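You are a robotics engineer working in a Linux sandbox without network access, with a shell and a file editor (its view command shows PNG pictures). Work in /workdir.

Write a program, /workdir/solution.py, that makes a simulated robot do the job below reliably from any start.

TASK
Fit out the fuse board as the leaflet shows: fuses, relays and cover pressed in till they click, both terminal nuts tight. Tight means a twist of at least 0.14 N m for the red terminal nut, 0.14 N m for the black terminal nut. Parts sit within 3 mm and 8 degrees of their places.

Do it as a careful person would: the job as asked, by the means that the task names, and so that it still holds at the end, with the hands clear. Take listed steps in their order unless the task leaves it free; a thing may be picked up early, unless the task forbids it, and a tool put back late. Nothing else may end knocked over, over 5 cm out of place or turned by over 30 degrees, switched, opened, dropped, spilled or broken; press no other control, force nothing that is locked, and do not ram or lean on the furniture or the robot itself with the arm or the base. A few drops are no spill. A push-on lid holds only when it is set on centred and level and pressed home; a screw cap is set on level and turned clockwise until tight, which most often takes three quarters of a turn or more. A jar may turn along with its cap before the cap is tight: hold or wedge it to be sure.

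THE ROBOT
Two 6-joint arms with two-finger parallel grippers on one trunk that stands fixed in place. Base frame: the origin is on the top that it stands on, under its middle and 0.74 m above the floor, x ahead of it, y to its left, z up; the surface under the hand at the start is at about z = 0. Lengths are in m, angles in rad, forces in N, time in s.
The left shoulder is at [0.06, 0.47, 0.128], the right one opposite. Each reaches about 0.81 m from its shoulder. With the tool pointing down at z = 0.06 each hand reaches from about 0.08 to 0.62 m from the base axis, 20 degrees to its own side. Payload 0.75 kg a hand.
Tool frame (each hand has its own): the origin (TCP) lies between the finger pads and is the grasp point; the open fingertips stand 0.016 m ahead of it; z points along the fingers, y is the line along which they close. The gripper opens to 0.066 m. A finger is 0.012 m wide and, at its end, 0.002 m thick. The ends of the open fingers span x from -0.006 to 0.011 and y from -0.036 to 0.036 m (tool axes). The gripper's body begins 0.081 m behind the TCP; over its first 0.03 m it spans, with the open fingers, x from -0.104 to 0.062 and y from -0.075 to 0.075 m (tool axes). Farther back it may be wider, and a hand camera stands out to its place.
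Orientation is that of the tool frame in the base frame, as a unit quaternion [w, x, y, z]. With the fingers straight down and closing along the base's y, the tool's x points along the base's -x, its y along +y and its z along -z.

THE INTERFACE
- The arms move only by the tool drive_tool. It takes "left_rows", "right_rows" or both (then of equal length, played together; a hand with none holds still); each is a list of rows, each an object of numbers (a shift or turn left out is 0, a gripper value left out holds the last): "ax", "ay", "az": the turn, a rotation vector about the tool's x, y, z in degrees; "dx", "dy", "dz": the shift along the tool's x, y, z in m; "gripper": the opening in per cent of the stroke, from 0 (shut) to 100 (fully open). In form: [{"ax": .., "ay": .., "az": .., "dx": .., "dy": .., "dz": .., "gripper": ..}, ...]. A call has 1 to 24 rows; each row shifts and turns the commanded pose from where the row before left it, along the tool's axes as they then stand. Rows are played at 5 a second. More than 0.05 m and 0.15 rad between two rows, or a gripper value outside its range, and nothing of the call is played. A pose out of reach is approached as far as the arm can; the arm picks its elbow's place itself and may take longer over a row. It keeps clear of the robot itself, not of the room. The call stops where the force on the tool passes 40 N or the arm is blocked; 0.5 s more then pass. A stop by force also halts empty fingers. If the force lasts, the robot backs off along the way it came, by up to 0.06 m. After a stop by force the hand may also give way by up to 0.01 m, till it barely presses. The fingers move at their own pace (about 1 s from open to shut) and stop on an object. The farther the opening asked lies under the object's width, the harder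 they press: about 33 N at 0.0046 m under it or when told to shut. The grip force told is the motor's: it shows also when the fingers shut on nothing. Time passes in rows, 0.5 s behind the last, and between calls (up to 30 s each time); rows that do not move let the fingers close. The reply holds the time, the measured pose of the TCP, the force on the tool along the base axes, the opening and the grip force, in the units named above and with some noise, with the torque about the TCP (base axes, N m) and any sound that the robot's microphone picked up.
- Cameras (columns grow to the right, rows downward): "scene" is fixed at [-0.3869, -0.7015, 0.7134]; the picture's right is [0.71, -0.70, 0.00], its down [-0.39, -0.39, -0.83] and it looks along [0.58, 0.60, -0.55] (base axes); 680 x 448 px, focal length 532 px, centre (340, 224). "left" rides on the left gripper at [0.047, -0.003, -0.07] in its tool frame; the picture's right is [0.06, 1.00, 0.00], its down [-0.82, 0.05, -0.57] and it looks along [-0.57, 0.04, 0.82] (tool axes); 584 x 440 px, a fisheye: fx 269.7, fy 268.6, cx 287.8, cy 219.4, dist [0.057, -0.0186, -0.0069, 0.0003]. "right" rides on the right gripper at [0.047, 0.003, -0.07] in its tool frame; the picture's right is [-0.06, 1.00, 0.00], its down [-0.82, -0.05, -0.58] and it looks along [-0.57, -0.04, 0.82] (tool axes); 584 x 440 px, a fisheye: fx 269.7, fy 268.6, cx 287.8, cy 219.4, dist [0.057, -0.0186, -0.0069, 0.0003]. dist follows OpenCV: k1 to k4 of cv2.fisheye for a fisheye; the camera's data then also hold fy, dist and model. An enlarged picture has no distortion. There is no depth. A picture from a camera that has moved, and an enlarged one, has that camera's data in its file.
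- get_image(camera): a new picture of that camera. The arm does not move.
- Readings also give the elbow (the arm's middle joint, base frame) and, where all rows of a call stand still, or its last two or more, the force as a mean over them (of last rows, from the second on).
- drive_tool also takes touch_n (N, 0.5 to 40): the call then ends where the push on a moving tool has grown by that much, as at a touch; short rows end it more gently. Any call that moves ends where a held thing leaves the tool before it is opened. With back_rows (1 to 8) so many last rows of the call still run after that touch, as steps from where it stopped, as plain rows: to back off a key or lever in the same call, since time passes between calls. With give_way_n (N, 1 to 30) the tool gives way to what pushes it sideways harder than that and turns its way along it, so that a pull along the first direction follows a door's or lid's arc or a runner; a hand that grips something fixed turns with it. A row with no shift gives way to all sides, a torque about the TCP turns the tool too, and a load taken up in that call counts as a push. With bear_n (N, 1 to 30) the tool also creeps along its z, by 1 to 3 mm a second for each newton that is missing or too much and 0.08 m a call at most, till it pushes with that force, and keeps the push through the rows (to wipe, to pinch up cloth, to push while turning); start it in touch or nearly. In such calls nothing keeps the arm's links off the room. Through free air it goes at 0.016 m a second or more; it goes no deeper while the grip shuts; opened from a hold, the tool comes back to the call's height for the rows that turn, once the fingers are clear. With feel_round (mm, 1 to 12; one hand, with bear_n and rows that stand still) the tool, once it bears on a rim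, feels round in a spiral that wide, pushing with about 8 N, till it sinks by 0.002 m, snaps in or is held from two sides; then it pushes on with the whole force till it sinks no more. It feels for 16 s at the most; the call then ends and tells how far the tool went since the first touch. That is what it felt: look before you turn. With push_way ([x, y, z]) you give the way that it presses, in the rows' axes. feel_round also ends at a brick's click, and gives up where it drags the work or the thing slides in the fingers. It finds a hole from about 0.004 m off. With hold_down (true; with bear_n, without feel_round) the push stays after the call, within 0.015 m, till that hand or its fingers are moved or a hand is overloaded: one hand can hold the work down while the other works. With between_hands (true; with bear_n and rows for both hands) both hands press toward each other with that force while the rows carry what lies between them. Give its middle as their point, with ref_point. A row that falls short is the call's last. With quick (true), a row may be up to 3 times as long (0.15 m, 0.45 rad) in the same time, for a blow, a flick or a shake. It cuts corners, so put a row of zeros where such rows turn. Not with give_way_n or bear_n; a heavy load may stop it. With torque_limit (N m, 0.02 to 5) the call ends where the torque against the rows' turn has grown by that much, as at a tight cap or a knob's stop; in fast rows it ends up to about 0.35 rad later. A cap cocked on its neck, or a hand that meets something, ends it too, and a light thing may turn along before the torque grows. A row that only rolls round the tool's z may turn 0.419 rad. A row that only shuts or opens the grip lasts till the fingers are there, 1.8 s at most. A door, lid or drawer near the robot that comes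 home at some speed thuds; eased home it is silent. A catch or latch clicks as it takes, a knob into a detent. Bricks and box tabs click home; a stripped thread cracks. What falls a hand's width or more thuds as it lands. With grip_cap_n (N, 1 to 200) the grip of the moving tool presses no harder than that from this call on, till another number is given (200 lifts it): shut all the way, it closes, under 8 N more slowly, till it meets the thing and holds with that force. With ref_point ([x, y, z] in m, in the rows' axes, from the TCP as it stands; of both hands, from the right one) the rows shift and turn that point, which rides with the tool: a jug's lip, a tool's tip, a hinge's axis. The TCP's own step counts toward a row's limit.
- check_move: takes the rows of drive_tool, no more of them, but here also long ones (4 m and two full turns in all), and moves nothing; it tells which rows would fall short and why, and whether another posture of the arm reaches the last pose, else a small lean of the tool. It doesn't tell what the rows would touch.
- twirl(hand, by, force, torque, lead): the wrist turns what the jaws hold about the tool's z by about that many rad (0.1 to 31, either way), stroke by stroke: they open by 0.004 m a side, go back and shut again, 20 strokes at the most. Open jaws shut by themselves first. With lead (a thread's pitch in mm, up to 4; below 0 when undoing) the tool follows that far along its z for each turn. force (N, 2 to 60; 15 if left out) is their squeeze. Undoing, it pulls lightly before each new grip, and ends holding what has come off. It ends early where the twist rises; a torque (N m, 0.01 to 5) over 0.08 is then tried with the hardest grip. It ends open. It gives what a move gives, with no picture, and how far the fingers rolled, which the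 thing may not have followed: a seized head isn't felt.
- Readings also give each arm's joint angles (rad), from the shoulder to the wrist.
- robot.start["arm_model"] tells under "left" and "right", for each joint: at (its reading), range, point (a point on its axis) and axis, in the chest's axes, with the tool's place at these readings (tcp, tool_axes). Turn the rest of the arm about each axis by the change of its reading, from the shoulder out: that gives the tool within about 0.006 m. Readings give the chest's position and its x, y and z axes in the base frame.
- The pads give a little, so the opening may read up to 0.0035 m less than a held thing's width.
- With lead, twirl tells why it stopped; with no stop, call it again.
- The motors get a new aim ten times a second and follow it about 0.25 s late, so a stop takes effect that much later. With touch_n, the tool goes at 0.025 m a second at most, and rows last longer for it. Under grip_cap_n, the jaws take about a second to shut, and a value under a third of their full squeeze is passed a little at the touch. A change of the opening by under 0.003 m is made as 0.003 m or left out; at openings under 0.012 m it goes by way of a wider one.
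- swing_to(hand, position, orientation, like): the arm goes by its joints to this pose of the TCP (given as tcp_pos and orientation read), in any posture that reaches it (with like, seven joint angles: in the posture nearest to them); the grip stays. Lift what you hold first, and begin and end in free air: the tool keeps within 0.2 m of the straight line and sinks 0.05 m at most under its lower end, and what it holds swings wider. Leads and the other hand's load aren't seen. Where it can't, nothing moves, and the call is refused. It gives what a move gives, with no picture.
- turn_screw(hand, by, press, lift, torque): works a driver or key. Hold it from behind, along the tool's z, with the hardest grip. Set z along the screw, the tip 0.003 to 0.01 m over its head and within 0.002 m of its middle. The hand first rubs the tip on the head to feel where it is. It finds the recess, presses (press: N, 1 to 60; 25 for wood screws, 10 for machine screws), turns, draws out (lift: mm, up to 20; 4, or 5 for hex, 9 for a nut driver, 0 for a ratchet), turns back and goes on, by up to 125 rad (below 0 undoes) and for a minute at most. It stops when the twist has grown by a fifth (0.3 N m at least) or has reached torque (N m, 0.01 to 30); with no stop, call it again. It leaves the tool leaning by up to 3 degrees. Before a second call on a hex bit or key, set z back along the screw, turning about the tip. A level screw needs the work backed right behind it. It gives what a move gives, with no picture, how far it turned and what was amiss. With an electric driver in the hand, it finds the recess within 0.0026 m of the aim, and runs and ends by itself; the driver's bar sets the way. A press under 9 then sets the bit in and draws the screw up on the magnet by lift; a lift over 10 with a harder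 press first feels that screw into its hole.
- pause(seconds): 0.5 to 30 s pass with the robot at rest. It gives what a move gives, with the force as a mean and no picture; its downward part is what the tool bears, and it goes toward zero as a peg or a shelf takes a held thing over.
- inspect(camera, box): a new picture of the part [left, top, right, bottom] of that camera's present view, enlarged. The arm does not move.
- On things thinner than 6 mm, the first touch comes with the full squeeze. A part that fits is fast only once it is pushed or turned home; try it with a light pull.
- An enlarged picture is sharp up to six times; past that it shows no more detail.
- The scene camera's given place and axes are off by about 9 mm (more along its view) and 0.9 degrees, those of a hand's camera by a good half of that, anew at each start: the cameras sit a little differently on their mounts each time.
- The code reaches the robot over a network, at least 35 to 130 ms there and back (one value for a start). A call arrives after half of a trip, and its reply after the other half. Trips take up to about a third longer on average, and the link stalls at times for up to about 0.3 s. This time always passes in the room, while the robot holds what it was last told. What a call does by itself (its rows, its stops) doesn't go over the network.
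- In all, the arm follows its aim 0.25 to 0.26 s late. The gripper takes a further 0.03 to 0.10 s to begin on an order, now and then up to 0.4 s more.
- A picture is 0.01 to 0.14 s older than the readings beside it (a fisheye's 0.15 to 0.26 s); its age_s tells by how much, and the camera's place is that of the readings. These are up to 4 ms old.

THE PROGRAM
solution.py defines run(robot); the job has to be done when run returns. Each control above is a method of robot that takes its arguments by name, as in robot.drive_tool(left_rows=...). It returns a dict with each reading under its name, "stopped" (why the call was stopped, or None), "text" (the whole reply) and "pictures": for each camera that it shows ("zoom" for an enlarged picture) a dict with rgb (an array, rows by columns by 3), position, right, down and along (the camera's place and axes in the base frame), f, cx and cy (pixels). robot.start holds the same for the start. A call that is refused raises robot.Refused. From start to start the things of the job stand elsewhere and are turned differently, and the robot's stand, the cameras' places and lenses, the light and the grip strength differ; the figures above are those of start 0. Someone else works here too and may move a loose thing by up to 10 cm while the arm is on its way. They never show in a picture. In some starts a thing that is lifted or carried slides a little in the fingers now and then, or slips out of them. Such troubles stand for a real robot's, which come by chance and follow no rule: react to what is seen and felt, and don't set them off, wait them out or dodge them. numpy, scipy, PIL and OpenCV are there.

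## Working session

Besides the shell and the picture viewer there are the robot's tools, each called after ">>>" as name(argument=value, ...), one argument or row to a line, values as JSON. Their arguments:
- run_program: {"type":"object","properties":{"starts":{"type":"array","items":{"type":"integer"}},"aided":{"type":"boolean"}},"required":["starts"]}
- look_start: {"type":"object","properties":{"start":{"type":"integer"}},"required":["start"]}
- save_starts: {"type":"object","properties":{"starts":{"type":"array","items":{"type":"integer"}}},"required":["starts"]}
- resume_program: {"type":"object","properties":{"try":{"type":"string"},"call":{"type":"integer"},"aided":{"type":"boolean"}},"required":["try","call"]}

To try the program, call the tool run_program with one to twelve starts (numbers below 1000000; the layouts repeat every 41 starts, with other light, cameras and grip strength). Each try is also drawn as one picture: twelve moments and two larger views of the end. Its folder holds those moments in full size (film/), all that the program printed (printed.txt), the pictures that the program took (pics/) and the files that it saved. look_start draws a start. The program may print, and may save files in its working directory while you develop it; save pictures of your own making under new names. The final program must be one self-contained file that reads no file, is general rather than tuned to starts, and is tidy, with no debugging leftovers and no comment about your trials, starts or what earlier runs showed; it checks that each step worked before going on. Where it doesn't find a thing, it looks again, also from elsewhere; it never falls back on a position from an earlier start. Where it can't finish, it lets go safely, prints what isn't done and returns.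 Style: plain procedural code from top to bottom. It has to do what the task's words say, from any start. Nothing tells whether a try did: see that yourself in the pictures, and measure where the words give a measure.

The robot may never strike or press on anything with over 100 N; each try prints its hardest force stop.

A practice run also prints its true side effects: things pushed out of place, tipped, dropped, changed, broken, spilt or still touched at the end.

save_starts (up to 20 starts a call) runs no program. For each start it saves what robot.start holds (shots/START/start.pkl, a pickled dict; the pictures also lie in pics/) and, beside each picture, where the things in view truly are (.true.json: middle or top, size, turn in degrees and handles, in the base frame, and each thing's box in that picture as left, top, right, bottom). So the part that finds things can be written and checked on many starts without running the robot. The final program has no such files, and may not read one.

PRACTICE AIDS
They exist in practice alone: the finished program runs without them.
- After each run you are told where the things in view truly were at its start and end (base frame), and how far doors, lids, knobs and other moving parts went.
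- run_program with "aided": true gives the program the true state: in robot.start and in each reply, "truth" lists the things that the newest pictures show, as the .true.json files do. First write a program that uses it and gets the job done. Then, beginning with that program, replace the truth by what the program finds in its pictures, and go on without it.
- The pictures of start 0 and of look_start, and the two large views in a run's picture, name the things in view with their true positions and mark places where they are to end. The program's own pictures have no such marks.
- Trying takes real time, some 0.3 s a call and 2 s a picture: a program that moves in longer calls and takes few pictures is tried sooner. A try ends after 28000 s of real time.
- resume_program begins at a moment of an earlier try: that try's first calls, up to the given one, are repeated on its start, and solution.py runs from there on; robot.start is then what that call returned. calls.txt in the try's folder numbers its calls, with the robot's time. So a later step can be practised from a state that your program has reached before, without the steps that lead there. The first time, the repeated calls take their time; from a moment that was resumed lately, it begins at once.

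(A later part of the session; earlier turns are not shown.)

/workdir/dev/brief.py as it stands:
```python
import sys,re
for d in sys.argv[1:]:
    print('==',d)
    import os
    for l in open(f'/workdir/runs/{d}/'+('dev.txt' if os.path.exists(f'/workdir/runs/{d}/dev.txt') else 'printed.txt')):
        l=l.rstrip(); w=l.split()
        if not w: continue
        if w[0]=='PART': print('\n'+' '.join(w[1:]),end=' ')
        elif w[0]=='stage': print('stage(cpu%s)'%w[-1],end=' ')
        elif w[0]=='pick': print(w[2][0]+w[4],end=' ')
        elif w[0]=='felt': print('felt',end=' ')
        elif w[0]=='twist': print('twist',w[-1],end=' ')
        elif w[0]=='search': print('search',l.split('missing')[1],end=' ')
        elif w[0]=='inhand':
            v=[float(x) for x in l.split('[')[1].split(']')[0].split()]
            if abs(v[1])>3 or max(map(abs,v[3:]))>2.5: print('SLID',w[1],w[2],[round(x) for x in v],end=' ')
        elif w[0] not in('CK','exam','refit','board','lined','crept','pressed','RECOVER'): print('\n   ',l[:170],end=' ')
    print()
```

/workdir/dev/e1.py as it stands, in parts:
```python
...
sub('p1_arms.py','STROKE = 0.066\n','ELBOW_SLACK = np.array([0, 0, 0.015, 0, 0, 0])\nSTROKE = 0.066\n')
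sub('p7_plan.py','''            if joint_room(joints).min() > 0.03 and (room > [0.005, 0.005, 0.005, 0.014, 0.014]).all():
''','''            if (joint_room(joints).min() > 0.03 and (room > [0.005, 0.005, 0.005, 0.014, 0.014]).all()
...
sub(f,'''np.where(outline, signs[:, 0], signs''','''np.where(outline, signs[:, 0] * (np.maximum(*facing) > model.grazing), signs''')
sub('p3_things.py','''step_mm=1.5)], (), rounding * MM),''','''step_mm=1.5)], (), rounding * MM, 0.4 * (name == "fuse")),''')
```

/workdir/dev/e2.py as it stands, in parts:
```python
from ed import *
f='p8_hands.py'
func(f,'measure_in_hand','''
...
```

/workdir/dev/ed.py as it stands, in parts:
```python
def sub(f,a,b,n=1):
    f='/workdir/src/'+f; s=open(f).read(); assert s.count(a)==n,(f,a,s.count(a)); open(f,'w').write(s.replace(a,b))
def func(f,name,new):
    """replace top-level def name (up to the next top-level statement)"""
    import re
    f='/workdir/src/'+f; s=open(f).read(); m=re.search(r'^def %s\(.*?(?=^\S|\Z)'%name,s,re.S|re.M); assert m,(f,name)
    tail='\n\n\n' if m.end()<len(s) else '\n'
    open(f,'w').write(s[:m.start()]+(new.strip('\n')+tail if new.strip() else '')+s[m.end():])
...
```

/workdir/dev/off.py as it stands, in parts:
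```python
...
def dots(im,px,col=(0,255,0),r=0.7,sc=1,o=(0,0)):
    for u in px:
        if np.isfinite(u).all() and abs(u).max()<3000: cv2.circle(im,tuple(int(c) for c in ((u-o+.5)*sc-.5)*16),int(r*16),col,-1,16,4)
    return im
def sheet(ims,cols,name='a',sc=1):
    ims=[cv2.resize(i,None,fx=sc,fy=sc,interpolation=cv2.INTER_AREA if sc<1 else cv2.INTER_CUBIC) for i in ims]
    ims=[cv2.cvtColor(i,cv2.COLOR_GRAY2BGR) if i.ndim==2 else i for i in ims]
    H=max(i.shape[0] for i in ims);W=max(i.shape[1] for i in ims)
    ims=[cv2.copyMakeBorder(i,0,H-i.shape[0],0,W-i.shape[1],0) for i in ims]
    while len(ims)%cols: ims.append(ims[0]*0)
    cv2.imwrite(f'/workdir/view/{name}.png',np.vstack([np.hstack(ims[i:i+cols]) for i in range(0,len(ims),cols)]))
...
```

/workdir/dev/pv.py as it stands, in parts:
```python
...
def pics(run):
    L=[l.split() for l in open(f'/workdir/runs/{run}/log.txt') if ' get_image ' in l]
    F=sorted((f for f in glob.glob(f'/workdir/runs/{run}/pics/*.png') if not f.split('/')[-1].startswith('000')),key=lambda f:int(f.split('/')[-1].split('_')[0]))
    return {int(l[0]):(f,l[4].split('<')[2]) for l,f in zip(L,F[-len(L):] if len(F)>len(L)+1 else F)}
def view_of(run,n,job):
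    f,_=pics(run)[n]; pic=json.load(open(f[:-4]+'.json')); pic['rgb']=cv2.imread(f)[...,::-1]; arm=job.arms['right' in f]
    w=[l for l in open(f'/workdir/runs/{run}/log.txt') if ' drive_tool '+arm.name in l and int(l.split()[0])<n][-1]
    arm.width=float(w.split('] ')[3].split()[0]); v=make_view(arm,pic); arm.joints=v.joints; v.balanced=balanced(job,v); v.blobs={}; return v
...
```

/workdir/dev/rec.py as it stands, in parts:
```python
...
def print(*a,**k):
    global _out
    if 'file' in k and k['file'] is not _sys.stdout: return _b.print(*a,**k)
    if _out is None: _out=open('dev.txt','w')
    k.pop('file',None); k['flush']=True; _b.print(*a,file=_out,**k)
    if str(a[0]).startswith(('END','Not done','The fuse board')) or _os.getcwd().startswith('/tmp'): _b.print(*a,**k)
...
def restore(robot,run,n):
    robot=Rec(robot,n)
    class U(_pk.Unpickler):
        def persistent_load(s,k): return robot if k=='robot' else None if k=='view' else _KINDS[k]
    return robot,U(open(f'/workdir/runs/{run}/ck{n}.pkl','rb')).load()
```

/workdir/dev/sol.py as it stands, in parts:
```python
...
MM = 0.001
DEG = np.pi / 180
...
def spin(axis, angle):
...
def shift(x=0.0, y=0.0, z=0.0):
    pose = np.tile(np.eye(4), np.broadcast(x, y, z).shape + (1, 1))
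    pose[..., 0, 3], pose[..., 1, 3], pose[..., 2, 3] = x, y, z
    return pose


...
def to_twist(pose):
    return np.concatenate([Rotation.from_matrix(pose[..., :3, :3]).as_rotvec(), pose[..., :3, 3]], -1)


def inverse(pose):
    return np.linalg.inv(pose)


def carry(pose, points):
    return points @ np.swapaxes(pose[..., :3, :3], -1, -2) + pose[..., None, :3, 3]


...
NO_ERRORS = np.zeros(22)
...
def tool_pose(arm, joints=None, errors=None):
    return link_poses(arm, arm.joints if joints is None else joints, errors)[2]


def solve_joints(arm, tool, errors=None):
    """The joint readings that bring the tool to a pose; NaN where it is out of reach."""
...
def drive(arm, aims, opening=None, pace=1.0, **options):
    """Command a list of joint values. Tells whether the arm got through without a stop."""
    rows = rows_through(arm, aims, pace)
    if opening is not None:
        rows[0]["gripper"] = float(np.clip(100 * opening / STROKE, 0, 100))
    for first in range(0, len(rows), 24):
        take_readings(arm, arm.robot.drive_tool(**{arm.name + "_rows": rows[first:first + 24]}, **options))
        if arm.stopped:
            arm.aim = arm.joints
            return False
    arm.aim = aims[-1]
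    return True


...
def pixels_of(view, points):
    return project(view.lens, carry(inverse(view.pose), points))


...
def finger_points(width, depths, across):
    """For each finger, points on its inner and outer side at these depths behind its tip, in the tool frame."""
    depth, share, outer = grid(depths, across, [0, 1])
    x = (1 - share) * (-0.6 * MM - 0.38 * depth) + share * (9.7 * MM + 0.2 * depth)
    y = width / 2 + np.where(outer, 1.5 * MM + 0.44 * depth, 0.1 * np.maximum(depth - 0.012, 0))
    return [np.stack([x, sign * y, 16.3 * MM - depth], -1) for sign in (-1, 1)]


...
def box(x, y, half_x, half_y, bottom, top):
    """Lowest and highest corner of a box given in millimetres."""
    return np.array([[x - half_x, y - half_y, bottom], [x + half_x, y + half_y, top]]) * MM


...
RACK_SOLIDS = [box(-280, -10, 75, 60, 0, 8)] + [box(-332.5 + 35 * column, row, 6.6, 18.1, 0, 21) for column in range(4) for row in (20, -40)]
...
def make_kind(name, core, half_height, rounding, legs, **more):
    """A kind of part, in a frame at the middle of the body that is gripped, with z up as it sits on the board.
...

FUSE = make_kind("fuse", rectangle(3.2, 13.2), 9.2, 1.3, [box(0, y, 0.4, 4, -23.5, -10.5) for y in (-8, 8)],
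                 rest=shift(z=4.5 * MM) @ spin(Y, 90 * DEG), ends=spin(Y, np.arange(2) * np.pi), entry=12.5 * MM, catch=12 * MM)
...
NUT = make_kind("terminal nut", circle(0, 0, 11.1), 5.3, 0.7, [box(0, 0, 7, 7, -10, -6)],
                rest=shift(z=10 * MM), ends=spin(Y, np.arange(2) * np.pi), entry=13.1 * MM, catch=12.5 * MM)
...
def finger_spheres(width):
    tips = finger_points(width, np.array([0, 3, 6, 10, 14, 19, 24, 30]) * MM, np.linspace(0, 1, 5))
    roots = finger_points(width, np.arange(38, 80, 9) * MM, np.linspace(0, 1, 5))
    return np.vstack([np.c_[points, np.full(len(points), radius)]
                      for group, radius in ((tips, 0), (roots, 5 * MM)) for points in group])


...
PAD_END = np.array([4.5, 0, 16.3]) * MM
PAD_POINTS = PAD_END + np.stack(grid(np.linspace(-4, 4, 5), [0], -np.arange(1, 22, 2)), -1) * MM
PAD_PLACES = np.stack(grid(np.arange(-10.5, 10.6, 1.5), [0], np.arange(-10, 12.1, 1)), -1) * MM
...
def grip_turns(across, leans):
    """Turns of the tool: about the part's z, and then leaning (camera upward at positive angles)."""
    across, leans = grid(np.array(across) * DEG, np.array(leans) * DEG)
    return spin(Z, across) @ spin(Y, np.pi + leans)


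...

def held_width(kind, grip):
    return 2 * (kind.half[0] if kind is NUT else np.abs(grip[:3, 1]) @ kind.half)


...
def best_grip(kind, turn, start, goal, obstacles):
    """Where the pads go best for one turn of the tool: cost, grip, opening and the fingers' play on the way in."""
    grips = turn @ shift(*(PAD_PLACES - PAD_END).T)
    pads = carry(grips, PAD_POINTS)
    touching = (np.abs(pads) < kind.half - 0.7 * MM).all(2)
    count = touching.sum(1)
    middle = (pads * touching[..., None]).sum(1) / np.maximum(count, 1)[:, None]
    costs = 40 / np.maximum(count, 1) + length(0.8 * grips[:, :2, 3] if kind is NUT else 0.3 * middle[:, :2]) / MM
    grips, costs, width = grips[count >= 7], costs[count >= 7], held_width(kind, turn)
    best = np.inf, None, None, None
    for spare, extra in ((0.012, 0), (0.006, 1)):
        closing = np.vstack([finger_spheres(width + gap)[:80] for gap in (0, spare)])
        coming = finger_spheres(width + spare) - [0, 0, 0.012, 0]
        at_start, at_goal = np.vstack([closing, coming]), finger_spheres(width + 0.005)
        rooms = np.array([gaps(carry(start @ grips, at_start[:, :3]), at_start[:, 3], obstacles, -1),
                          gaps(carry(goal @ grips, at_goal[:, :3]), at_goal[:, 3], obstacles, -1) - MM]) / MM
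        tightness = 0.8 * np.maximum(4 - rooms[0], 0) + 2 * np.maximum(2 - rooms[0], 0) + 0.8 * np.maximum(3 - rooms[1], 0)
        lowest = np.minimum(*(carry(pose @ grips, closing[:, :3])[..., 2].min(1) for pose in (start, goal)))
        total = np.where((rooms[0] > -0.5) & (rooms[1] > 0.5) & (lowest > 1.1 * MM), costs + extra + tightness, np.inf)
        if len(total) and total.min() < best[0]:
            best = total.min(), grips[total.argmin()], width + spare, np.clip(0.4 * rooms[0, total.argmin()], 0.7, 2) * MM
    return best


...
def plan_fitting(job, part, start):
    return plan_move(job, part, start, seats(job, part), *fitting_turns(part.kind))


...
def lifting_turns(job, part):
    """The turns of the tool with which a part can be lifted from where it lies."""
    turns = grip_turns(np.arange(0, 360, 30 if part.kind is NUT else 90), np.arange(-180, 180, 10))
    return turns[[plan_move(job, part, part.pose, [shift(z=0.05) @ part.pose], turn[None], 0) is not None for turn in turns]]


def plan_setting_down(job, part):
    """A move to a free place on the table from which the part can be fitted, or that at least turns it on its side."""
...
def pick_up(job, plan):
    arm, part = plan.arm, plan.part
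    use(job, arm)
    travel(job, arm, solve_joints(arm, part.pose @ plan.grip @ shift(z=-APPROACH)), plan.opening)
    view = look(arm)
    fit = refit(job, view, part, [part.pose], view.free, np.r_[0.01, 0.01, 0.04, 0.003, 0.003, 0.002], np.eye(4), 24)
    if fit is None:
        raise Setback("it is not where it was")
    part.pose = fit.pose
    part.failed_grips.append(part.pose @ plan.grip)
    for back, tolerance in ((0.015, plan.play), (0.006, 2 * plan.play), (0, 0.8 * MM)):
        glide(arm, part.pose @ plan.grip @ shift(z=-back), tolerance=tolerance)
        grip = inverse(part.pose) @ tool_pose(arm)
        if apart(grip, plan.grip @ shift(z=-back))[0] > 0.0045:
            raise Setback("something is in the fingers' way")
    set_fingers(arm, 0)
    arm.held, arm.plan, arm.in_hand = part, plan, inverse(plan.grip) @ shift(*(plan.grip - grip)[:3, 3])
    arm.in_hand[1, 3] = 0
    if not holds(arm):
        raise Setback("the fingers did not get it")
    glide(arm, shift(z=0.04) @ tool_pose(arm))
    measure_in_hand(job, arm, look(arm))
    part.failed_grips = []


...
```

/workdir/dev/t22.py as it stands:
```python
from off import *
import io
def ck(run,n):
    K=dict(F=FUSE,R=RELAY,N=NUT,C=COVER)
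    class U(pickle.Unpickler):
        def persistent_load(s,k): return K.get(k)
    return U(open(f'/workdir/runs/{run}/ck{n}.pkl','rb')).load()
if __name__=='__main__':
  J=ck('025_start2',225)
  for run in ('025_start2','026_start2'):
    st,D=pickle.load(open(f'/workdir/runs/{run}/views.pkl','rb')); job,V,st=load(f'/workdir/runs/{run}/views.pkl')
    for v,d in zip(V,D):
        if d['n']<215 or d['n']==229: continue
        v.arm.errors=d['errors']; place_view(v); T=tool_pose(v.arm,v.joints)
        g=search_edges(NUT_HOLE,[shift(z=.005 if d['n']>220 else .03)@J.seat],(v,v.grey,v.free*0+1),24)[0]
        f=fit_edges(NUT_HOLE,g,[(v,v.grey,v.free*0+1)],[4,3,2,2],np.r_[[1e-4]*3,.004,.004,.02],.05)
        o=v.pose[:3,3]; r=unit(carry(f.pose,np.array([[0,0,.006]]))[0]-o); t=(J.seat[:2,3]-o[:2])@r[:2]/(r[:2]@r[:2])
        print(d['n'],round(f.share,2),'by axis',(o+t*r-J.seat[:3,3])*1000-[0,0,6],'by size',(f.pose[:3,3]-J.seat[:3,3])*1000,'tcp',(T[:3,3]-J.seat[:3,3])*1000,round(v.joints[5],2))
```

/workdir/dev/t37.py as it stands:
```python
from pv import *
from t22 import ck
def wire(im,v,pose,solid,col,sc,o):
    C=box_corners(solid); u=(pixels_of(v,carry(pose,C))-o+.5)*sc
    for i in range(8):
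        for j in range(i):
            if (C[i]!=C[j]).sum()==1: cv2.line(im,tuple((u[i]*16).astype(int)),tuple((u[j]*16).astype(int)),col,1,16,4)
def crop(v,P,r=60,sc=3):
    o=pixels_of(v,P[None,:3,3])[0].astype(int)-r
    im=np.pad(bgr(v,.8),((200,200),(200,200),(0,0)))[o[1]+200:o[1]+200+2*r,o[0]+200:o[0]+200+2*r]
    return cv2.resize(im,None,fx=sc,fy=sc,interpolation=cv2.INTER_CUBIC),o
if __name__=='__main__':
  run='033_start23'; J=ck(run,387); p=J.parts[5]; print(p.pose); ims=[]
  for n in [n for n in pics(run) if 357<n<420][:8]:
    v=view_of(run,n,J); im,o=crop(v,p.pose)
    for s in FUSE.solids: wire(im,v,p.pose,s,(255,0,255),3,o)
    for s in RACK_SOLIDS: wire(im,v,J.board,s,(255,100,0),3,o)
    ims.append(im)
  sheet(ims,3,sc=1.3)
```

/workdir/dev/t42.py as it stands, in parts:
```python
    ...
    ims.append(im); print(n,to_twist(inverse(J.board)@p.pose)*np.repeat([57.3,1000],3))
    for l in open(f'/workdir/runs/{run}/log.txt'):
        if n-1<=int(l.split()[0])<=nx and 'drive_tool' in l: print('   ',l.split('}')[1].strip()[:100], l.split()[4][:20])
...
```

>>> run_program(
  starts=[23,14,29],
)

```text
start 23: the program ran to its end; ended at 818 s after 619 calls; force stops 0; side effects: none; picture: runs/035_start23/film.png
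truly, at the start (base frame, m): blue fuse middle [0.244, 0.192, 0.009], turned 90.0 degrees; red fuse middle [0.073, -0.083, 0.005], turned -170.0 degrees; orange fuse middle [0.316, 0.263, 0.008], turned 178.0 degrees; green fuse middle [0.248, 0.308, 0.02], turned 180.0 degrees; yellow fuse middle [0.365, -0.035, 0.005], turned -45.0 degrees; green fuse middle [0.034, 0.141, 0.005], turned -140.0 degrees; yellow fuse middle [0.351, 0.235, 0.005], turned 2.0 degrees; orange fuse middle [0.132, 0.182, 0.005], turned -51.0 degrees; black relay middle [0.14, 0.135, 0.018], turned -2.0 degrees; cream relay middle [0.433, 0.389, 0.018], turned -100.0 degrees; red terminal nut middle [-0.042, -0.197, 0.008], turned 10.0 degrees; black terminal nut middle [0.071, -0.349, 0.008], turned -152.0 degrees; fuse cover middle [0.36, -0.251, 0.033], turned -135.0 degrees; leaflet middle [0.518, 0.123, 0.133], turned -92.0 degrees
truly, at the end (base frame, m): blue fuse middle [0.284, 0.106, 0.044], turned -91.0 degrees; red fuse middle [0.073, -0.083, 0.005], turned -170.0 degrees; orange fuse middle [0.284, 0.04, 0.043], turned -89.0 degrees; green fuse middle [0.248, 0.308, 0.02], turned 180.0 degrees; yellow fuse middle [0.365, -0.035, 0.005], turned -45.0 degrees; green fuse middle [0.034, 0.141, 0.005], turned -140.0 degrees; yellow fuse middle [0.351, 0.235, 0.005], turned 2.0 degrees; orange fuse middle [0.132, 0.182, 0.005], turned -51.0 degrees; black relay middle [0.14, 0.135, 0.018], turned -2.0 degrees; cream relay middle [0.433, 0.389, 0.018], turned -100.0 degrees; red terminal nut middle [-0.042, -0.197, 0.008], turned 10.0 degrees; black terminal nut middle [0.224, -0.11, 0.038], turned -166.0 degrees; fuse cover middle [0.36, -0.251, 0.033], turned -135.0 degrees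; leaflet middle [0.518, 0.123, 0.133], turned -92.0 degrees
END t 817.7 calls 619 pics 67 {'thud': 0, 'pop': 0, 'crack': 0, 'left the tool': 0, 'snap': 2} setbacks 6 MB 341 cpu 252

start 14: the program ran to its end; ended at 327 s after 157 calls; force stops 0; side effects: none; picture: runs/035_start14/film.png
truly, at the start (base frame, m): blue fuse middle [0.373, 0.161, 0.01], turned -178.0 degrees; red fuse middle [0.164, 0.349, 0.005], turned -125.0 degrees; orange fuse middle [0.063, 0.181, 0.005], turned 60.0 degrees; green fuse middle [0.374, 0.284, 0.021], turned 90.0 degrees; yellow fuse middle [0.548, 0.296, 0.005], turned 125.0 degrees; green fuse middle [0.131, 0.168, 0.005], turned -123.0 degrees; yellow fuse middle [0.481, 0.117, 0.005], turned -86.0 degrees; orange fuse middle [0.267, 0.418, 0.005], turned -163.0 degrees; black relay middle [0.229, 0.135, 0.018], turned 92.0 degrees; cream relay middle [0.109, 0.053, 0.018], turned -174.0 degrees; red terminal nut middle [0.23, 0.085, 0.008], turned 147.0 degrees; black terminal nut middle [0.474, -0.076, 0.008], turned -120.0 degrees; fuse cover middle [0.382, -0.344, 0.033], turned -31.0 degrees; leaflet middle [0.627, 0.009, 0.133], turned -94.0 degrees
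truly, at the end (base frame, m): blue fuse middle [0.373, 0.161, 0.01], turned -178.0 degrees; orange fuse middle [0.063, 0.181, 0.005], turned 60.0 degrees; green fuse middle [0.384, 0.007, 0.044], turned -90.0 degrees; yellow fuse middle [0.548, 0.296, 0.005], turned 125.0 degrees; green fuse middle [0.131, 0.168, 0.005], turned -123.0 degrees; yellow fuse middle [0.481, 0.117, 0.005], turned -86.0 degrees; orange fuse middle [0.267, 0.418, 0.005], turned -163.0 degrees; black relay middle [0.229, 0.135, 0.018], turned 92.0 degrees; cream relay middle [0.109, 0.053, 0.018], turned -174.0 degrees; red terminal nut middle [0.23, 0.085, 0.008], turned 147.0 degrees; black terminal nut middle [0.474, -0.076, 0.008], turned -120.0 degrees; fuse cover middle [0.382, -0.344, 0.033], turned -31.0 degrees; leaflet middle [0.627, 0.009, 0.133], turned -94.0 degrees
END t 326.5 calls 157 pics 38 {'thud': 0, 'pop': 0, 'crack': 0, 'left the tool': 0, 'snap': 1} setbacks 7 MB 295 cpu 86

start 29: the program ran to its end; ended at 463 s after 224 calls; force stops 0; side effects: none; picture: runs/035_start29/film.png
truly, at the start (base frame, m): blue fuse middle [0.385, -0.003, 0.005], turned -164.0 degrees; red fuse middle [0.242, 0.263, 0.02], turned 60.0 degrees; orange fuse middle [0.062, 0.061, 0.005], turned -119.0 degrees; green fuse middle [0.326, 0.178, 0.008], turned 180.0 degrees; yellow fuse middle [0.158, 0.285, 0.015], turned -89.0 degrees; green fuse middle [0.357, 0.244, 0.005], turned 168.0 degrees; yellow fuse middle [0.165, 0.352, 0.005], turned -115.0 degrees; orange fuse middle [0.147, 0.034, 0.005], turned -30.0 degrees; black relay middle [0.35, 0.042, 0.018], turned -147.0 degrees; cream relay middle [0.099, 0.274, 0.018], turned 107.0 degrees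; red terminal nut middle [0.084, -0.314, 0.008], turned -116.0 degrees; black terminal nut middle [0.114, -0.075, 0.008], turned -129.0 degrees; fuse cover middle [0.3, -0.353, 0.033], turned -28.0 degrees; leaflet middle [0.531, 0.032, 0.133], turned -83.0 degrees
truly, at the end (base frame, m): blue fuse middle [0.385, -0.003, 0.005], turned -164.0 degrees; red fuse middle [0.284, 0.023, 0.044], turned 90.0 degrees; orange fuse middle [0.062, 0.061, 0.005], turned -119.0 degrees; green fuse middle [0.284, -0.042, 0.044], turned -91.0 degrees; yellow fuse middle [0.235, 0.056, 0.044], turned 90.0 degrees; green fuse middle [0.357, 0.244, 0.005], turned 168.0 degrees; yellow fuse middle [0.165, 0.352, 0.005], turned -115.0 degrees; orange fuse middle [0.147, 0.034, 0.005], turned -30.0 degrees; black relay middle [0.35, 0.042, 0.018], turned -147.0 degrees; cream relay middle [0.099, 0.274, 0.018], turned 107.0 degrees; red terminal nut middle [0.296, -0.16, 0.038], turned -146.0 degrees; black terminal nut middle [0.114, -0.075, 0.008], turned -129.0 degrees; fuse cover middle [0.3, -0.353, 0.033], turned -28.0 degrees; leaflet middle [0.531, 0.032, 0.133], turned -83.0 degrees
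END t 462.5 calls 224 pics 39 {'thud': 0, 'pop': 0, 'crack': 0, 'left the tool': 0, 'snap': 3} setbacks 0 MB 277 cpu 43
```

```bash
cd /workdir/dev; python3 brief.py 035_start23 035_start14 035_start29 | cut -c1-160; head -40 ../runs/035_start14/dev.txt | cut -c1-200; python3 pv.py 035_start14 30-60
```

```text
== 035_start23
search  [] 
    ODD [('the blue fuse', array([-115.67,   -1.  , -104.13,  254.99,  191.69,    9.33])), ('the orange fuse', array([140.13,  -4.93, 112.02, 326.62, 258.65,   
0 blue fuse 61@136 l4.6 felt 
2 orange fuse 92@192 stage(cpu21) l3.5 l6.0 
5 green fuse 176@290 stage(cpu22) l10.4 
    Setback with the green fuse: something is in the fingers' way. 
5 green fuse 221@337 stage(cpu24) l10.6 
    Setback with the green fuse: something is in the fingers' way. 
5 green fuse 266@378 stage(cpu24) l12.5 
    Setback with the green fuse: something is in the fingers' way. 
5 green fuse 299@420 stage(cpu20) l12.4 
    Setback with the green fuse: something is in the fingers' way. 
5 green fuse 337@458 stage(cpu18) l12.7 
    Setback with the green fuse: something is in the fingers' way. 
5 green fuse 379@496 stage(cpu21) l13.4 
    Setback with the green fuse: something is in the fingers' way. 
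10 black terminal nut 418@535 stage(cpu16) r10.3 r2.3 twist True 
    END t 817.7 calls 619 pics 67 {'thud': 0, 'pop': 0, 'crack': 0, 'left the tool': 0, 'snap': 2} setbacks 6 MB 341 cpu 252 
== 035_start14
search  [] 
    ODD [('the blue fuse', array([ -7.98,  99.53,  -9.29, 380.21, 162.71,   9.37])), ('the green fuse', array([-27.14, -50.36, -76.3 , 374.07, 290.49,  26.57]))
0 blue fuse 28@75 stage(cpu9) l6.4 
    Setback with the blue fuse: something is in the fingers' way. 
0 blue fuse 41@109 stage(cpu9) l12.4 
    Setback with the blue fuse: something is in the fingers' way. 
0 blue fuse 54@140 stage(cpu10) l8.1 
    Setback with the blue fuse: something is in the fingers' way. 
0 blue fuse 70@170 stage(cpu11) l12.5 
    Setback with the blue fuse: something is in the fingers' way. 
0 blue fuse 85@204 stage(cpu10) l11.2 
    Setback with the blue fuse: something is in the fingers' way. 
0 blue fuse 95@230 stage(cpu11) l14.8 
    Setback with the blue fuse: something is in the fingers' way. 
3 green fuse 110@265 l2.9 
    Setback with the green fuse: something is in the fingers' way. 
3 green fuse 123@281 l3.5 
    END t 326.5 calls 157 pics 38 {'thud': 0, 'pop': 0, 'crack': 0, 'left the tool': 0, 'snap': 1} setbacks 7 MB 295 cpu 86 
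== 035_start29
search  [] 
    ODD [('the red fuse', array([ 22.6 ,  73.26, -74.92, 240.46, 261.64,  20.94])), ('the green fuse', array([ 54.4 , -60.53,  43.71, 322.75, 175.44,   9.61])),
1 red fuse 42@84 l8.8 felt 
3 green fuse 71@142 l6.5 felt 
4 yellow fuse 94@196 l7.6 SLID 111@221 1.0 [-3, 0, 0, 0, -6, 2] 
11 red terminal nut 124@238 r3.0 felt twist True 
    END t 462.5 calls 224 pics 39 {'thud': 0, 'pop': 0, 'crack': 0, 'left the tool': 0, 'snap': 3} setbacks 0 MB 277 cpu 43 
  search 28@75 11 missing []
ODD [('the blue fuse', array([ -7.98,  99.53,  -9.29, 380.21, 162.71,   9.37])), ('the green fuse', array([-27.14, -50.36, -76.3 , 374.07, 290.49,  26.57]))]
CK 28 
PART 0 blue fuse 28@75
  exam 32@84 (array([379.95, 162.94,   7.51]), 'zaxis', array([ 0.96,  0.01, -0.27]), 'sure', 0.15)
  stage [-69.29  69.29  69.29 475.   300.     4.5 ] cpu 9
  pick 32@84 left cost 6.4 [115.71  -0.   137.9  -13.5    0.   -11.52] 0.035
Setback with the blue fuse: something is in the fingers' way.
  RECOVER 41@109
CK 41 
PART 0 blue fuse 41@109
  exam 45@116 (array([379.5 , 163.04,   7.06]), 'zaxis', array([ 0.97,  0.06, -0.25]), 'sure', 0.14)
  stage [ 110.41   29.58 -110.41  475.    225.      4.5 ] cpu 9
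  pick 45@116 left cost 12.4 [137.9   -0.   115.71 -15.65   0.    -6.38] 0.035
Setback with the blue fuse: something is in the fingers' way.
  RECOVER 54@140
CK 54 
PART 0 blue fuse 54@140
  exam 58@145 (array([380.13, 163.7 ,   8.66]), 'zaxis', array([ 0.92,  0.03, -0.38]), 'sure', 0.14)
  stage [-69.29  69.29  69.29 475.   225.     4.5 ] cpu 10
  pick 58@145 left cost 8.1 [ 76.08  -0.   163.15  -9.59   0.   -13.92] 0.035
Setback with the blue fuse: something is in the fingers' way.
  RECOVER 70@170
CK 70 
PART 0 blue fuse 70@170
  exam 74@176 (array([379.82, 163.11,   7.27]), 'zaxis', array([ 0.95,  0.03, -0.32]), 'sure', 0.14)
  stage [-69.29  69.29  69.29 475.   275.     4.5 ] cpu 11
  pick 74@176 left cost 12.5 [103.25  -0.   147.46 -12.24   0.   -14.03] 0.035
Setback with the blue fuse: something is in the fingers' way.
  RECOVER 85@204
CK 85 
PART 0 blue fuse 85@204
  exam 89@210 (array([379.9 , 163.03,   9.06]), 'zaxis', array([ 0.93, -0.  , -0.36]), 'sure', 0.16)
  stage [-69.29 -69.29 -69.29 475.   250.     4.5 ] cpu 10
  pick 89@210 left cost 11.2 [  0.   -50.     0.     9.96   0.   -18.15] 0.041
Setback with the blue fuse: something is in the fingers' way.
  RECOVER 95@230
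CK 95 
PART 0 blue fuse 95@230
  exam 99@237 (array([379.88, 162.86,   7.44]), 'zaxis', array([ 0.95,  0.02, -0.32]), 'sure', 0.13)
```

View /workdir/view/a.png

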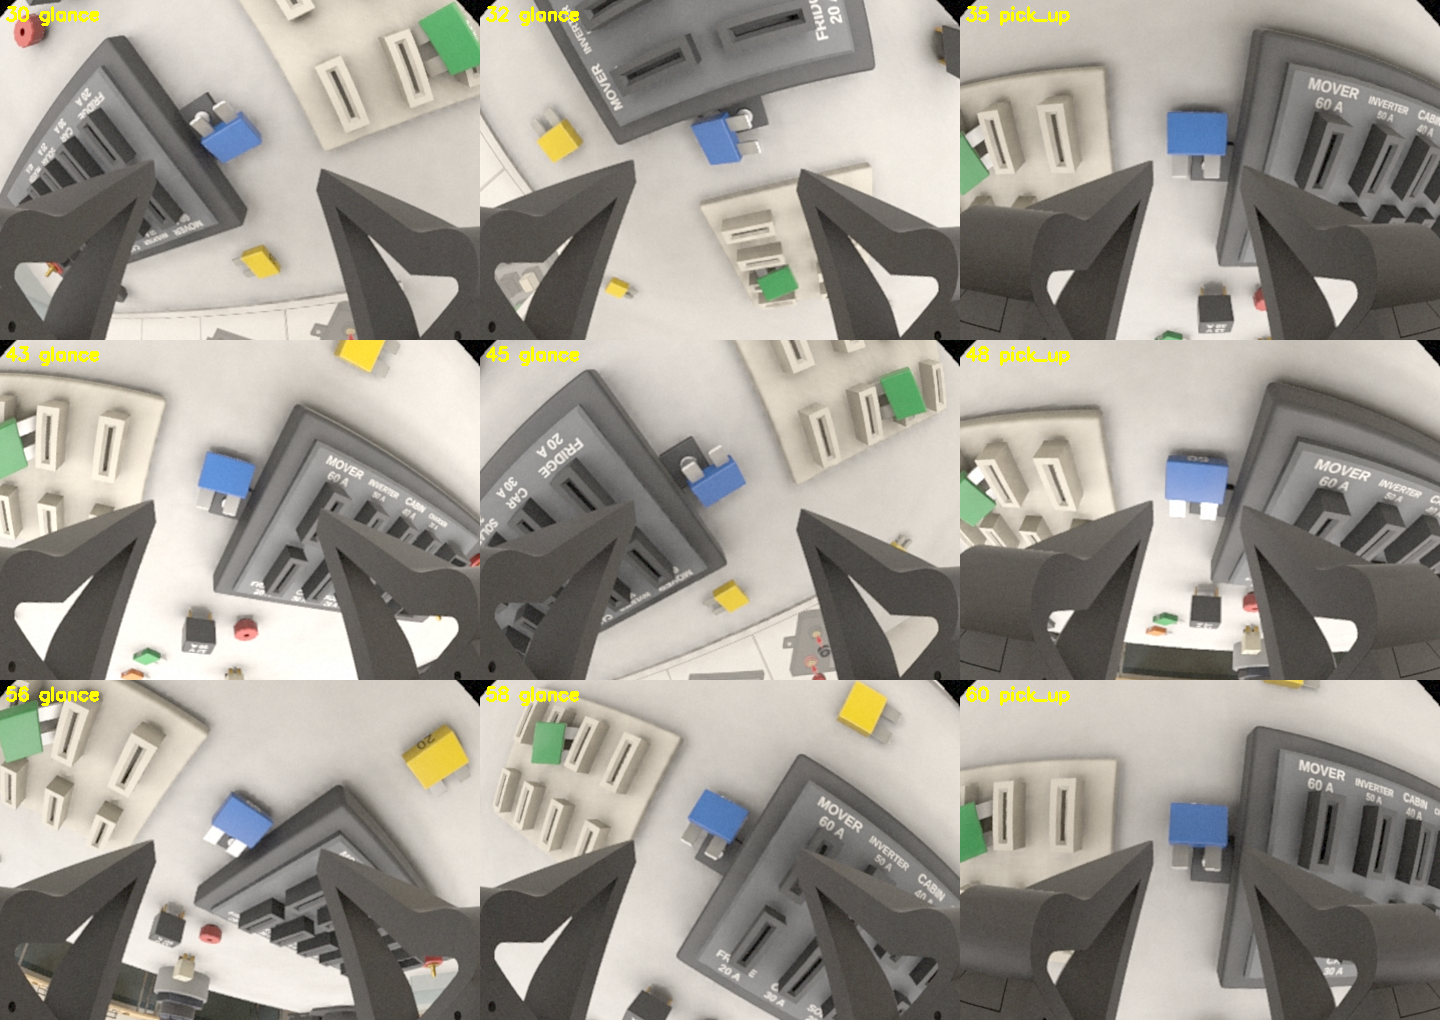

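```bash
cd /workdir/dev; cat > t45.py <<'E'
from t37 import *
import re,sys
run=sys.argv[1]; k=int(sys.argv[2]); ims=[]
cks=sorted(int(re.findall(r'\d+',f)[0]) for f in os.listdir(f'/workdir/runs/{run}') if f.startswith('ck'))
for c,nx in zip(cks,cks[1:]):
    J=ck(run,nx); p=J.parts[k]; J0=ck(run,c)
    if len(p.failed_grips)<=len(J0.parts[k].failed_grips): continue
    n=[n for n,(f,w) in pics(run).items() if c<n<=nx and w=='pick_up'][-1]
    v=view_of(run,n,J); arm=v.arm; im,o=crop(v,p.pose,70,3); T=p.failed_grips[-1]
    for s in p.kind.solids: wire(im,v,p.pose,s,(255,0,255),3,o)
    for s in RACK_SOLIDS[1:]: wire(im,v,J.board,s,(255,100,0),3,o)
    for x in np.arange(-60,61,10): wire(im,v,J.board,box(-135,x,5,5,0,20),(255,100,0),3,o)
    for P in finger_points(v.width,np.array([0,.005,.01]),np.linspace(0,1,5)): dots(im,pixels_of(v,carry(T,P)),(0,0,255),1.5,3,o)
    ims.append(im); R=tool_pose(arm,solve_joints(arm,T),NO_ERRORS)
    print(n,'pose',to_twist(inverse(J.board)@p.pose)*np.repeat([57.3,1000],3))
    for l in open(f'/workdir/runs/{run}/log.txt'):
        if n-1<=int(l.split()[0])<=nx and 'drive_tool' in l:
            a=re.findall(r'\[([^\]]*)\]',l.split('}')[1]); pos,F=(np.array(eval(x)) for x in a[:2])
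            print('    tool-frame miss',(pos-R[:3,3])@R[:3,:3]*1000,'F',F@R[:3,:3],'Fz',F[2],l.split('] ')[3].split()[0])
sheet(ims,3)
E
python3 t45.py 035_start14 0
```

```text
35 pose [ -84.26   76.9    61.27 -161.27   18.21    6.67]
    tool-frame miss [ -0.68   0.35 -36.7 ] F [-2.47 -3.22  1.27] Fz -1.1 0.0351
    tool-frame miss [  0.33  -1.02 -13.4 ] F [ 1.38  1.25 -0.11] Fz 0.0 0.0351
    tool-frame miss [ -0.07  -0.11 -14.43] F [2.17 2.87 1.27] Fz -1.4 0.0351
    tool-frame miss [-0.07 -0.87 -6.61] F [ 0.26  1.34 -0.08] Fz 0.1 0.0351
    tool-frame miss [ 1.63 -0.4  -4.46] F [-3.49 -4.88 -4.22] Fz 4.4 0.0344
    tool-frame miss [ 1.97 -0.38 -4.1 ] F [ -0.86  -2.23 -10.25] Fz 10.2 0.034
    tool-frame miss [ 1.97 -0.38 -4.1 ] F [-0.58 -3.   -1.65] Fz 1.6 0.034
48 pose [ -80.47   80.71   63.7  -161.36   17.71    6.85]
    tool-frame miss [  1.78   1.03 -34.11] F [ 4.31  2.61 -0.41] Fz -1.6 0.0351
    tool-frame miss [ -0.65   2.37 -16.96] F [ 0.33 -0.97  0.34] Fz -0.4 0.0351
    tool-frame miss [ -1.05   1.55 -16.73] F [ 2.94  4.92 -5.75] Fz 3.7 0.0349
    tool-frame miss [ -1.     1.45 -16.64] F [ 3.8   6.73 -8.58] Fz 5.8 0.0351
    tool-frame miss [ -1.03   1.25 -16.5 ] F [ 1.74  4.69 -8.05] Fz 6.3 0.0353
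    tool-frame miss [ -0.98   1.06 -16.18] F [ -1.68   4.91 -15.64] Fz 14.6 0.0353
    tool-frame miss [ -1.65   0.41 -16.28] F [ 1.16  1.48 -0.4 ] Fz -0.2 0.0351
60 pose [ -87.78   82.69   56.8  -160.96   19.15    7.67]
    tool-frame miss [  1.66   0.11 -36.02] F [1.38 2.03 0.09] Fz 0.4 0.0351
    tool-frame miss [ -0.61  -2.16 -15.02] F [-1.16 -2.61  0.06] Fz -0.5 0.0351
    tool-frame miss [  0.55   1.56 -15.04] F [0.76 3.26 1.73] Fz -1.3 0.0351
    tool-frame miss [ -0.48   0.66 -14.87] F [2.86 5.05 2.24] Fz -1.1 0.0351
    tool-frame miss [ -0.57  -0.66 -14.53] F [3.72 5.44 1.06] Fz 0.3 0.0351
    tool-frame miss [  0.84   0.82 -10.06] F [ 0.94  1.24 -4.37] Fz 4.5 0.0347
    tool-frame miss [ 0.8  -1.86 -5.15] F [ 0.26 -1.98 -0.63] Fz 0.6 0.0349
    tool-frame miss [ 0.77 -1.56 -5.46] F [-1.78 -4.03 -3.64] Fz 2.8 0.0344
    tool-frame miss [ 0.49 -1.58 -5.24] F [-1.02 -6.36 -4.76] Fz 4.0 0.034
    tool-frame miss [ 0.7  -0.76 -5.14] F [ -6.   -13.6  -15.08] Fz 12.1 0.0332
    tool-frame miss [ 0.83 -0.75 -5.2 ] F [ -7.26 -13.75  -3.95] Fz 1.1 0.0334
77 pose [ -85.17   81.32   60.35 -160.97   18.95    6.43]
    tool-frame miss [ -0.65   0.61 -36.25] F [ 1.95  0.67 -0.08] Fz 0.1 0.0351
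    tool-frame miss [  0.39  -0.74 -15.04] F [ 0.65  0.66 -0.89] Fz 0.9 0.0351
    tool-frame miss [  0.54  -0.13 -15.14] F [-1.59 -1.34 -0.32] Fz 0.3 0.0351
    tool-frame miss [  1.3    1.03 -10.23] F [-1.   -1.68 -7.31] Fz 7.3 0.0342
    tool-frame miss [ 1.42 -0.77 -6.53] F [ 2.32  0.41 -5.38] Fz 5.4 0.0347
    tool-frame miss [ 1.13 -1.   -5.73] F [ 1.24  0.01 -4.79] Fz 4.8 0.0347
    tool-frame miss [ 0.74 -1.03 -5.94] F [ 1.5  -1.77 -5.59] Fz 5.6 0.0347
    tool-frame miss [ 1.09 -0.5  -5.93] F [ -3.34  -7.99 -12.65] Fz 12.6 0.0338
    tool-frame miss [ 1.09 -0.5  -6.03] F [-4.89 -7.33 -1.56] Fz 1.5 0.0338
91 pose [ -80.84  -89.83  -62.17 -160.44   19.03    7.33]
    tool-frame miss [  0.28  -0.62 -37.76] F [-0.4   0.96  1.25] Fz -1.2 0.0407
    tool-frame miss [ -0.48   0.21 -15.45] F [-0.2   0.34  0.5 ] Fz -0.5 0.0407
    tool-frame miss [  0.33   1.98 -11.38] F [-2.59 -6.88 -8.23] Fz 6.2 0.0403
    tool-frame miss [  0.6   2.7 -11.1] F [ -2.91  -6.57 -18.58] Fz 15.9 0.0399
    tool-frame miss [  9.48   7.79 -13.51] F [-2.5  -3.04 -0.65] Fz -0.5 0.0407
102 pose [ -79.79  -85.11  -58.76 -160.81   18.95    6.4 ]
    tool-frame miss [  0.07   0.85 -35.68] F [ 4.62  2.38 -3.25] Fz 0.6 0.0349
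    tool-frame miss [  0.04  -1.06 -13.93] F [ 0.81  0.47 -0.11] Fz -0.3 0.0349
    tool-frame miss [  0.04   0.09 -15.18] F [ 3.88  2.65 -1.24] Fz -0.8 0.0349
    tool-frame miss [ 0.21 -1.33 -7.27] F [ 1.97  1.48 -0.75] Fz -0.3 0.0347
    tool-frame miss [ 0.25 -1.23 -7.18] F [ 1.    0.73 -3.65] Fz 2.7 0.0342
    tool-frame miss [ 0.29 -1.13 -7.09] F [ 2.1   1.88 -7.68] Fz 5.7 0.0342
    tool-frame miss [ 0.16 -1.24 -7.13] F [-3.73 -5.2   0.24] Fz 1.6 0.0342
    tool-frame miss [ 1.04 -1.48 -7.05] F [ -2.16  -1.26 -12.18] Fz 11.7 0.0338
    tool-frame miss [ 0.89 -1.39 -7.08] F [ 1.24 -4.48 -1.03] Fz 0.3 0.0336
```

View /workdir/view/a.png

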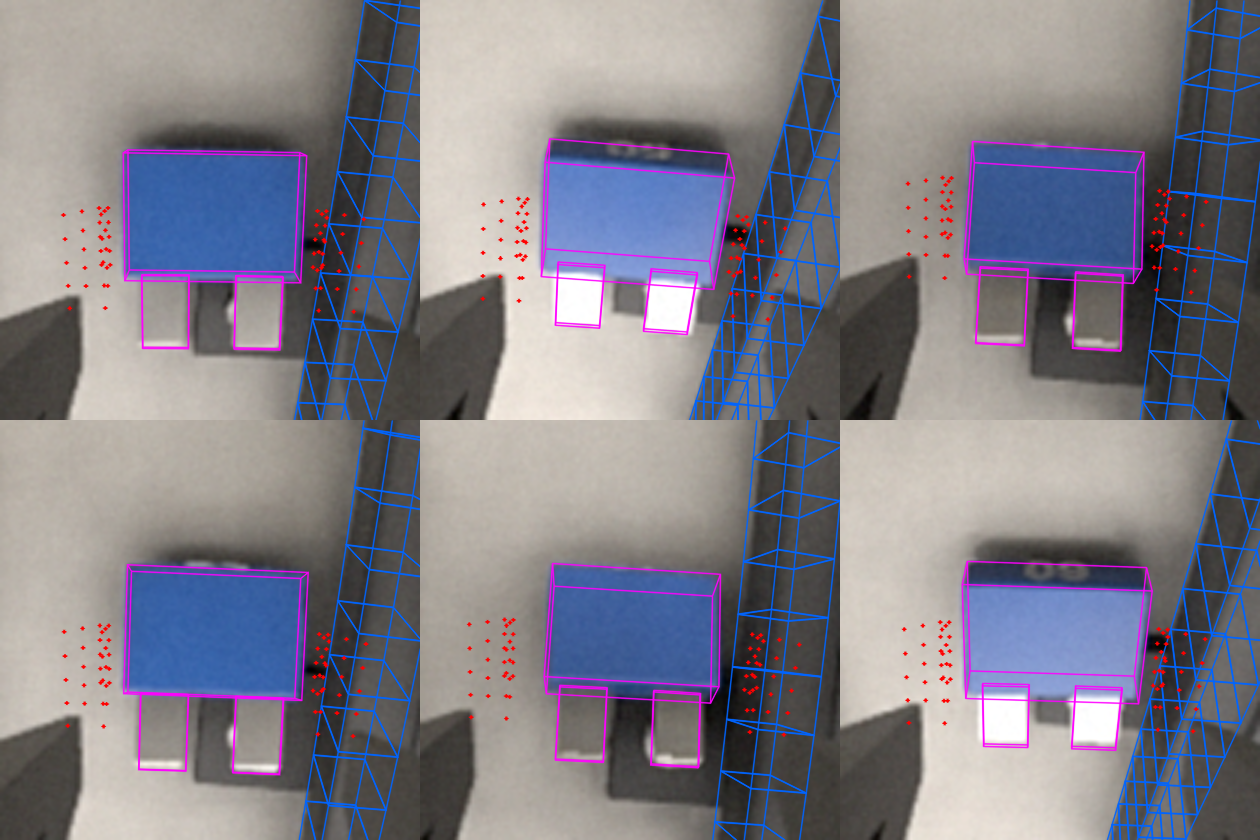

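```bash
cd /workdir/dev; python3 - <<'E'
from ed import *
sub('p7_plan.py',"finger_spheres(width + gap)[:80] for gap in (0, spare)","finger_spheres(width + gap)[:160] for gap in (0, spare)")
func('p7_plan.py','held_width','''
def endwise(grip):
    return abs(grip[2, 1]) > 0.7


def jaw_span(kind, grip):
    """Where the two pads meet a part along the line on which they close."""
    if endwise(grip):
        return np.sort(kind.skin @ grip[:3, 1])[[0, -1]]
    return np.array([-1, 1]) * (kind.half[0] if kind is NUT else np.abs(grip[:3, 1]) @ kind.half)


def held_width(kind, grip):
    return np.ptp(jaw_span(kind, grip))
''')
sub('p7_plan.py','''    grips = turn @ shift(*(PAD_PLACES - PAD_END).T)
    pads = carry(grips, PAD_POINTS)
    touching = (np.abs(pads) < kind.half - 0.7 * MM).all(2)
    count = touching.sum(1)
''','''    grips = turn @ shift(*(PAD_PLACES - PAD_END).T) @ shift(y=jaw_span(kind, turn).mean())
    pads = carry(grips, PAD_POINTS)
    touching = (np.abs(pads) < kind.half - 0.7 * MM).all(2)
    count = touching.sum(1)
    if endwise(turn):
        touching &= np.abs(np.abs(pads[..., 1]) - BLADE_Y * MM) < 4 * MM
        count = 2 * np.minimum(*((touching & (side * pads[..., 0] > 0)).sum(1) for side in (-1, 1)))
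''')
sub('p3_things.py',"for y in (-8, 8)],","for y in (-BLADE_Y, BLADE_Y)],")
sub('p3_things.py',"FUSE = make_kind(","BLADE_Y = 8\nFUSE = make_kind(")
sub('p7_plan.py','''    """The turns of the tool with which a part can be lifted from where it lies."""
    turns = grip_turns(np.arange(0, 360, 30 if part.kind is NUT else 90), np.arange(-180, 180, 10))
''','''    """The turns of the tool with which a part can be lifted from where it lies; a fuse also from head to blade tip."""
    turns = grip_turns(np.arange(0, 360, 30 if part.kind is NUT else 90), np.arange(-180, 180, 10))
    if part.kind is FUSE:
        turns = np.concatenate([turns, spin(X, 90 * DEG) @ grip_turns([0, 180], np.arange(-180, 180, 10))])
''')
sub('p8_hands.py',"    arm.in_hand[1, 3] = 0\n","    arm.in_hand[1, 3] = inverse(plan.grip)[1, 3]\n")
E
python3 build.py lib; cat > t44.py <<'E'
from t37 import *
import sol
sol.allowed=lambda a,r:True
for run,k,cs in (('035_start23',5,(221,266,337,418)),('035_start14',0,(41,70)),('035_start14',3,(123,))):
 for c in cs:
  J=ck(run,c); p=J.parts[k]; p.failed_grips=[]
  t0=time.time(); pl=plan_fitting(J,p,p.pose); print('direct',pl and pl.cost); pl=plan_setting_down(J,p); print(run,round(time.time()-t0), pl and (round(pl.cost,1),endwise(pl.grip),pl.grip[:3,2],pl.grip[:3,3]*1000,pl.opening,pl.play))
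E
python3 t44.py
```

```text
direct None
035_start23 30 (np.float64(11.9), np.True_, array([ 0.98,  0.17, -0.  ]), array([-14.55,  -5.61,  -6.5 ]), np.float64(0.046), np.float64(0.0007))
direct None
035_start23 35 (np.float64(17.0), np.True_, array([ 0.98, -0.17, -0.  ]), array([-13.36,   0.83,  -6.5 ]), np.float64(0.046), np.float64(0.0007))
direct None
035_start23 34 (np.float64(12.4), np.True_, array([ 0.98,  0.17, -0.  ]), array([-12.98, -14.47,  -6.5 ]), np.float64(0.046), np.float64(0.0007))
direct None
035_start23 41 (np.float64(11.4), np.True_, array([-0.98,  0.17,  0.  ]), array([13.88,  2.12, -6.5 ]), np.float64(0.046), np.float64(0.0007927056883543683))
direct None
035_start14 9 None
direct None
035_start14 8 None
direct 4.10089214388025
035_start14 36 (np.float64(4.1), np.False_, array([-0.94,  0.  , -0.34]), array([15.32,  0.  ,  5.57]), np.float64(0.041), np.float64(0.0016813390255108562))
```

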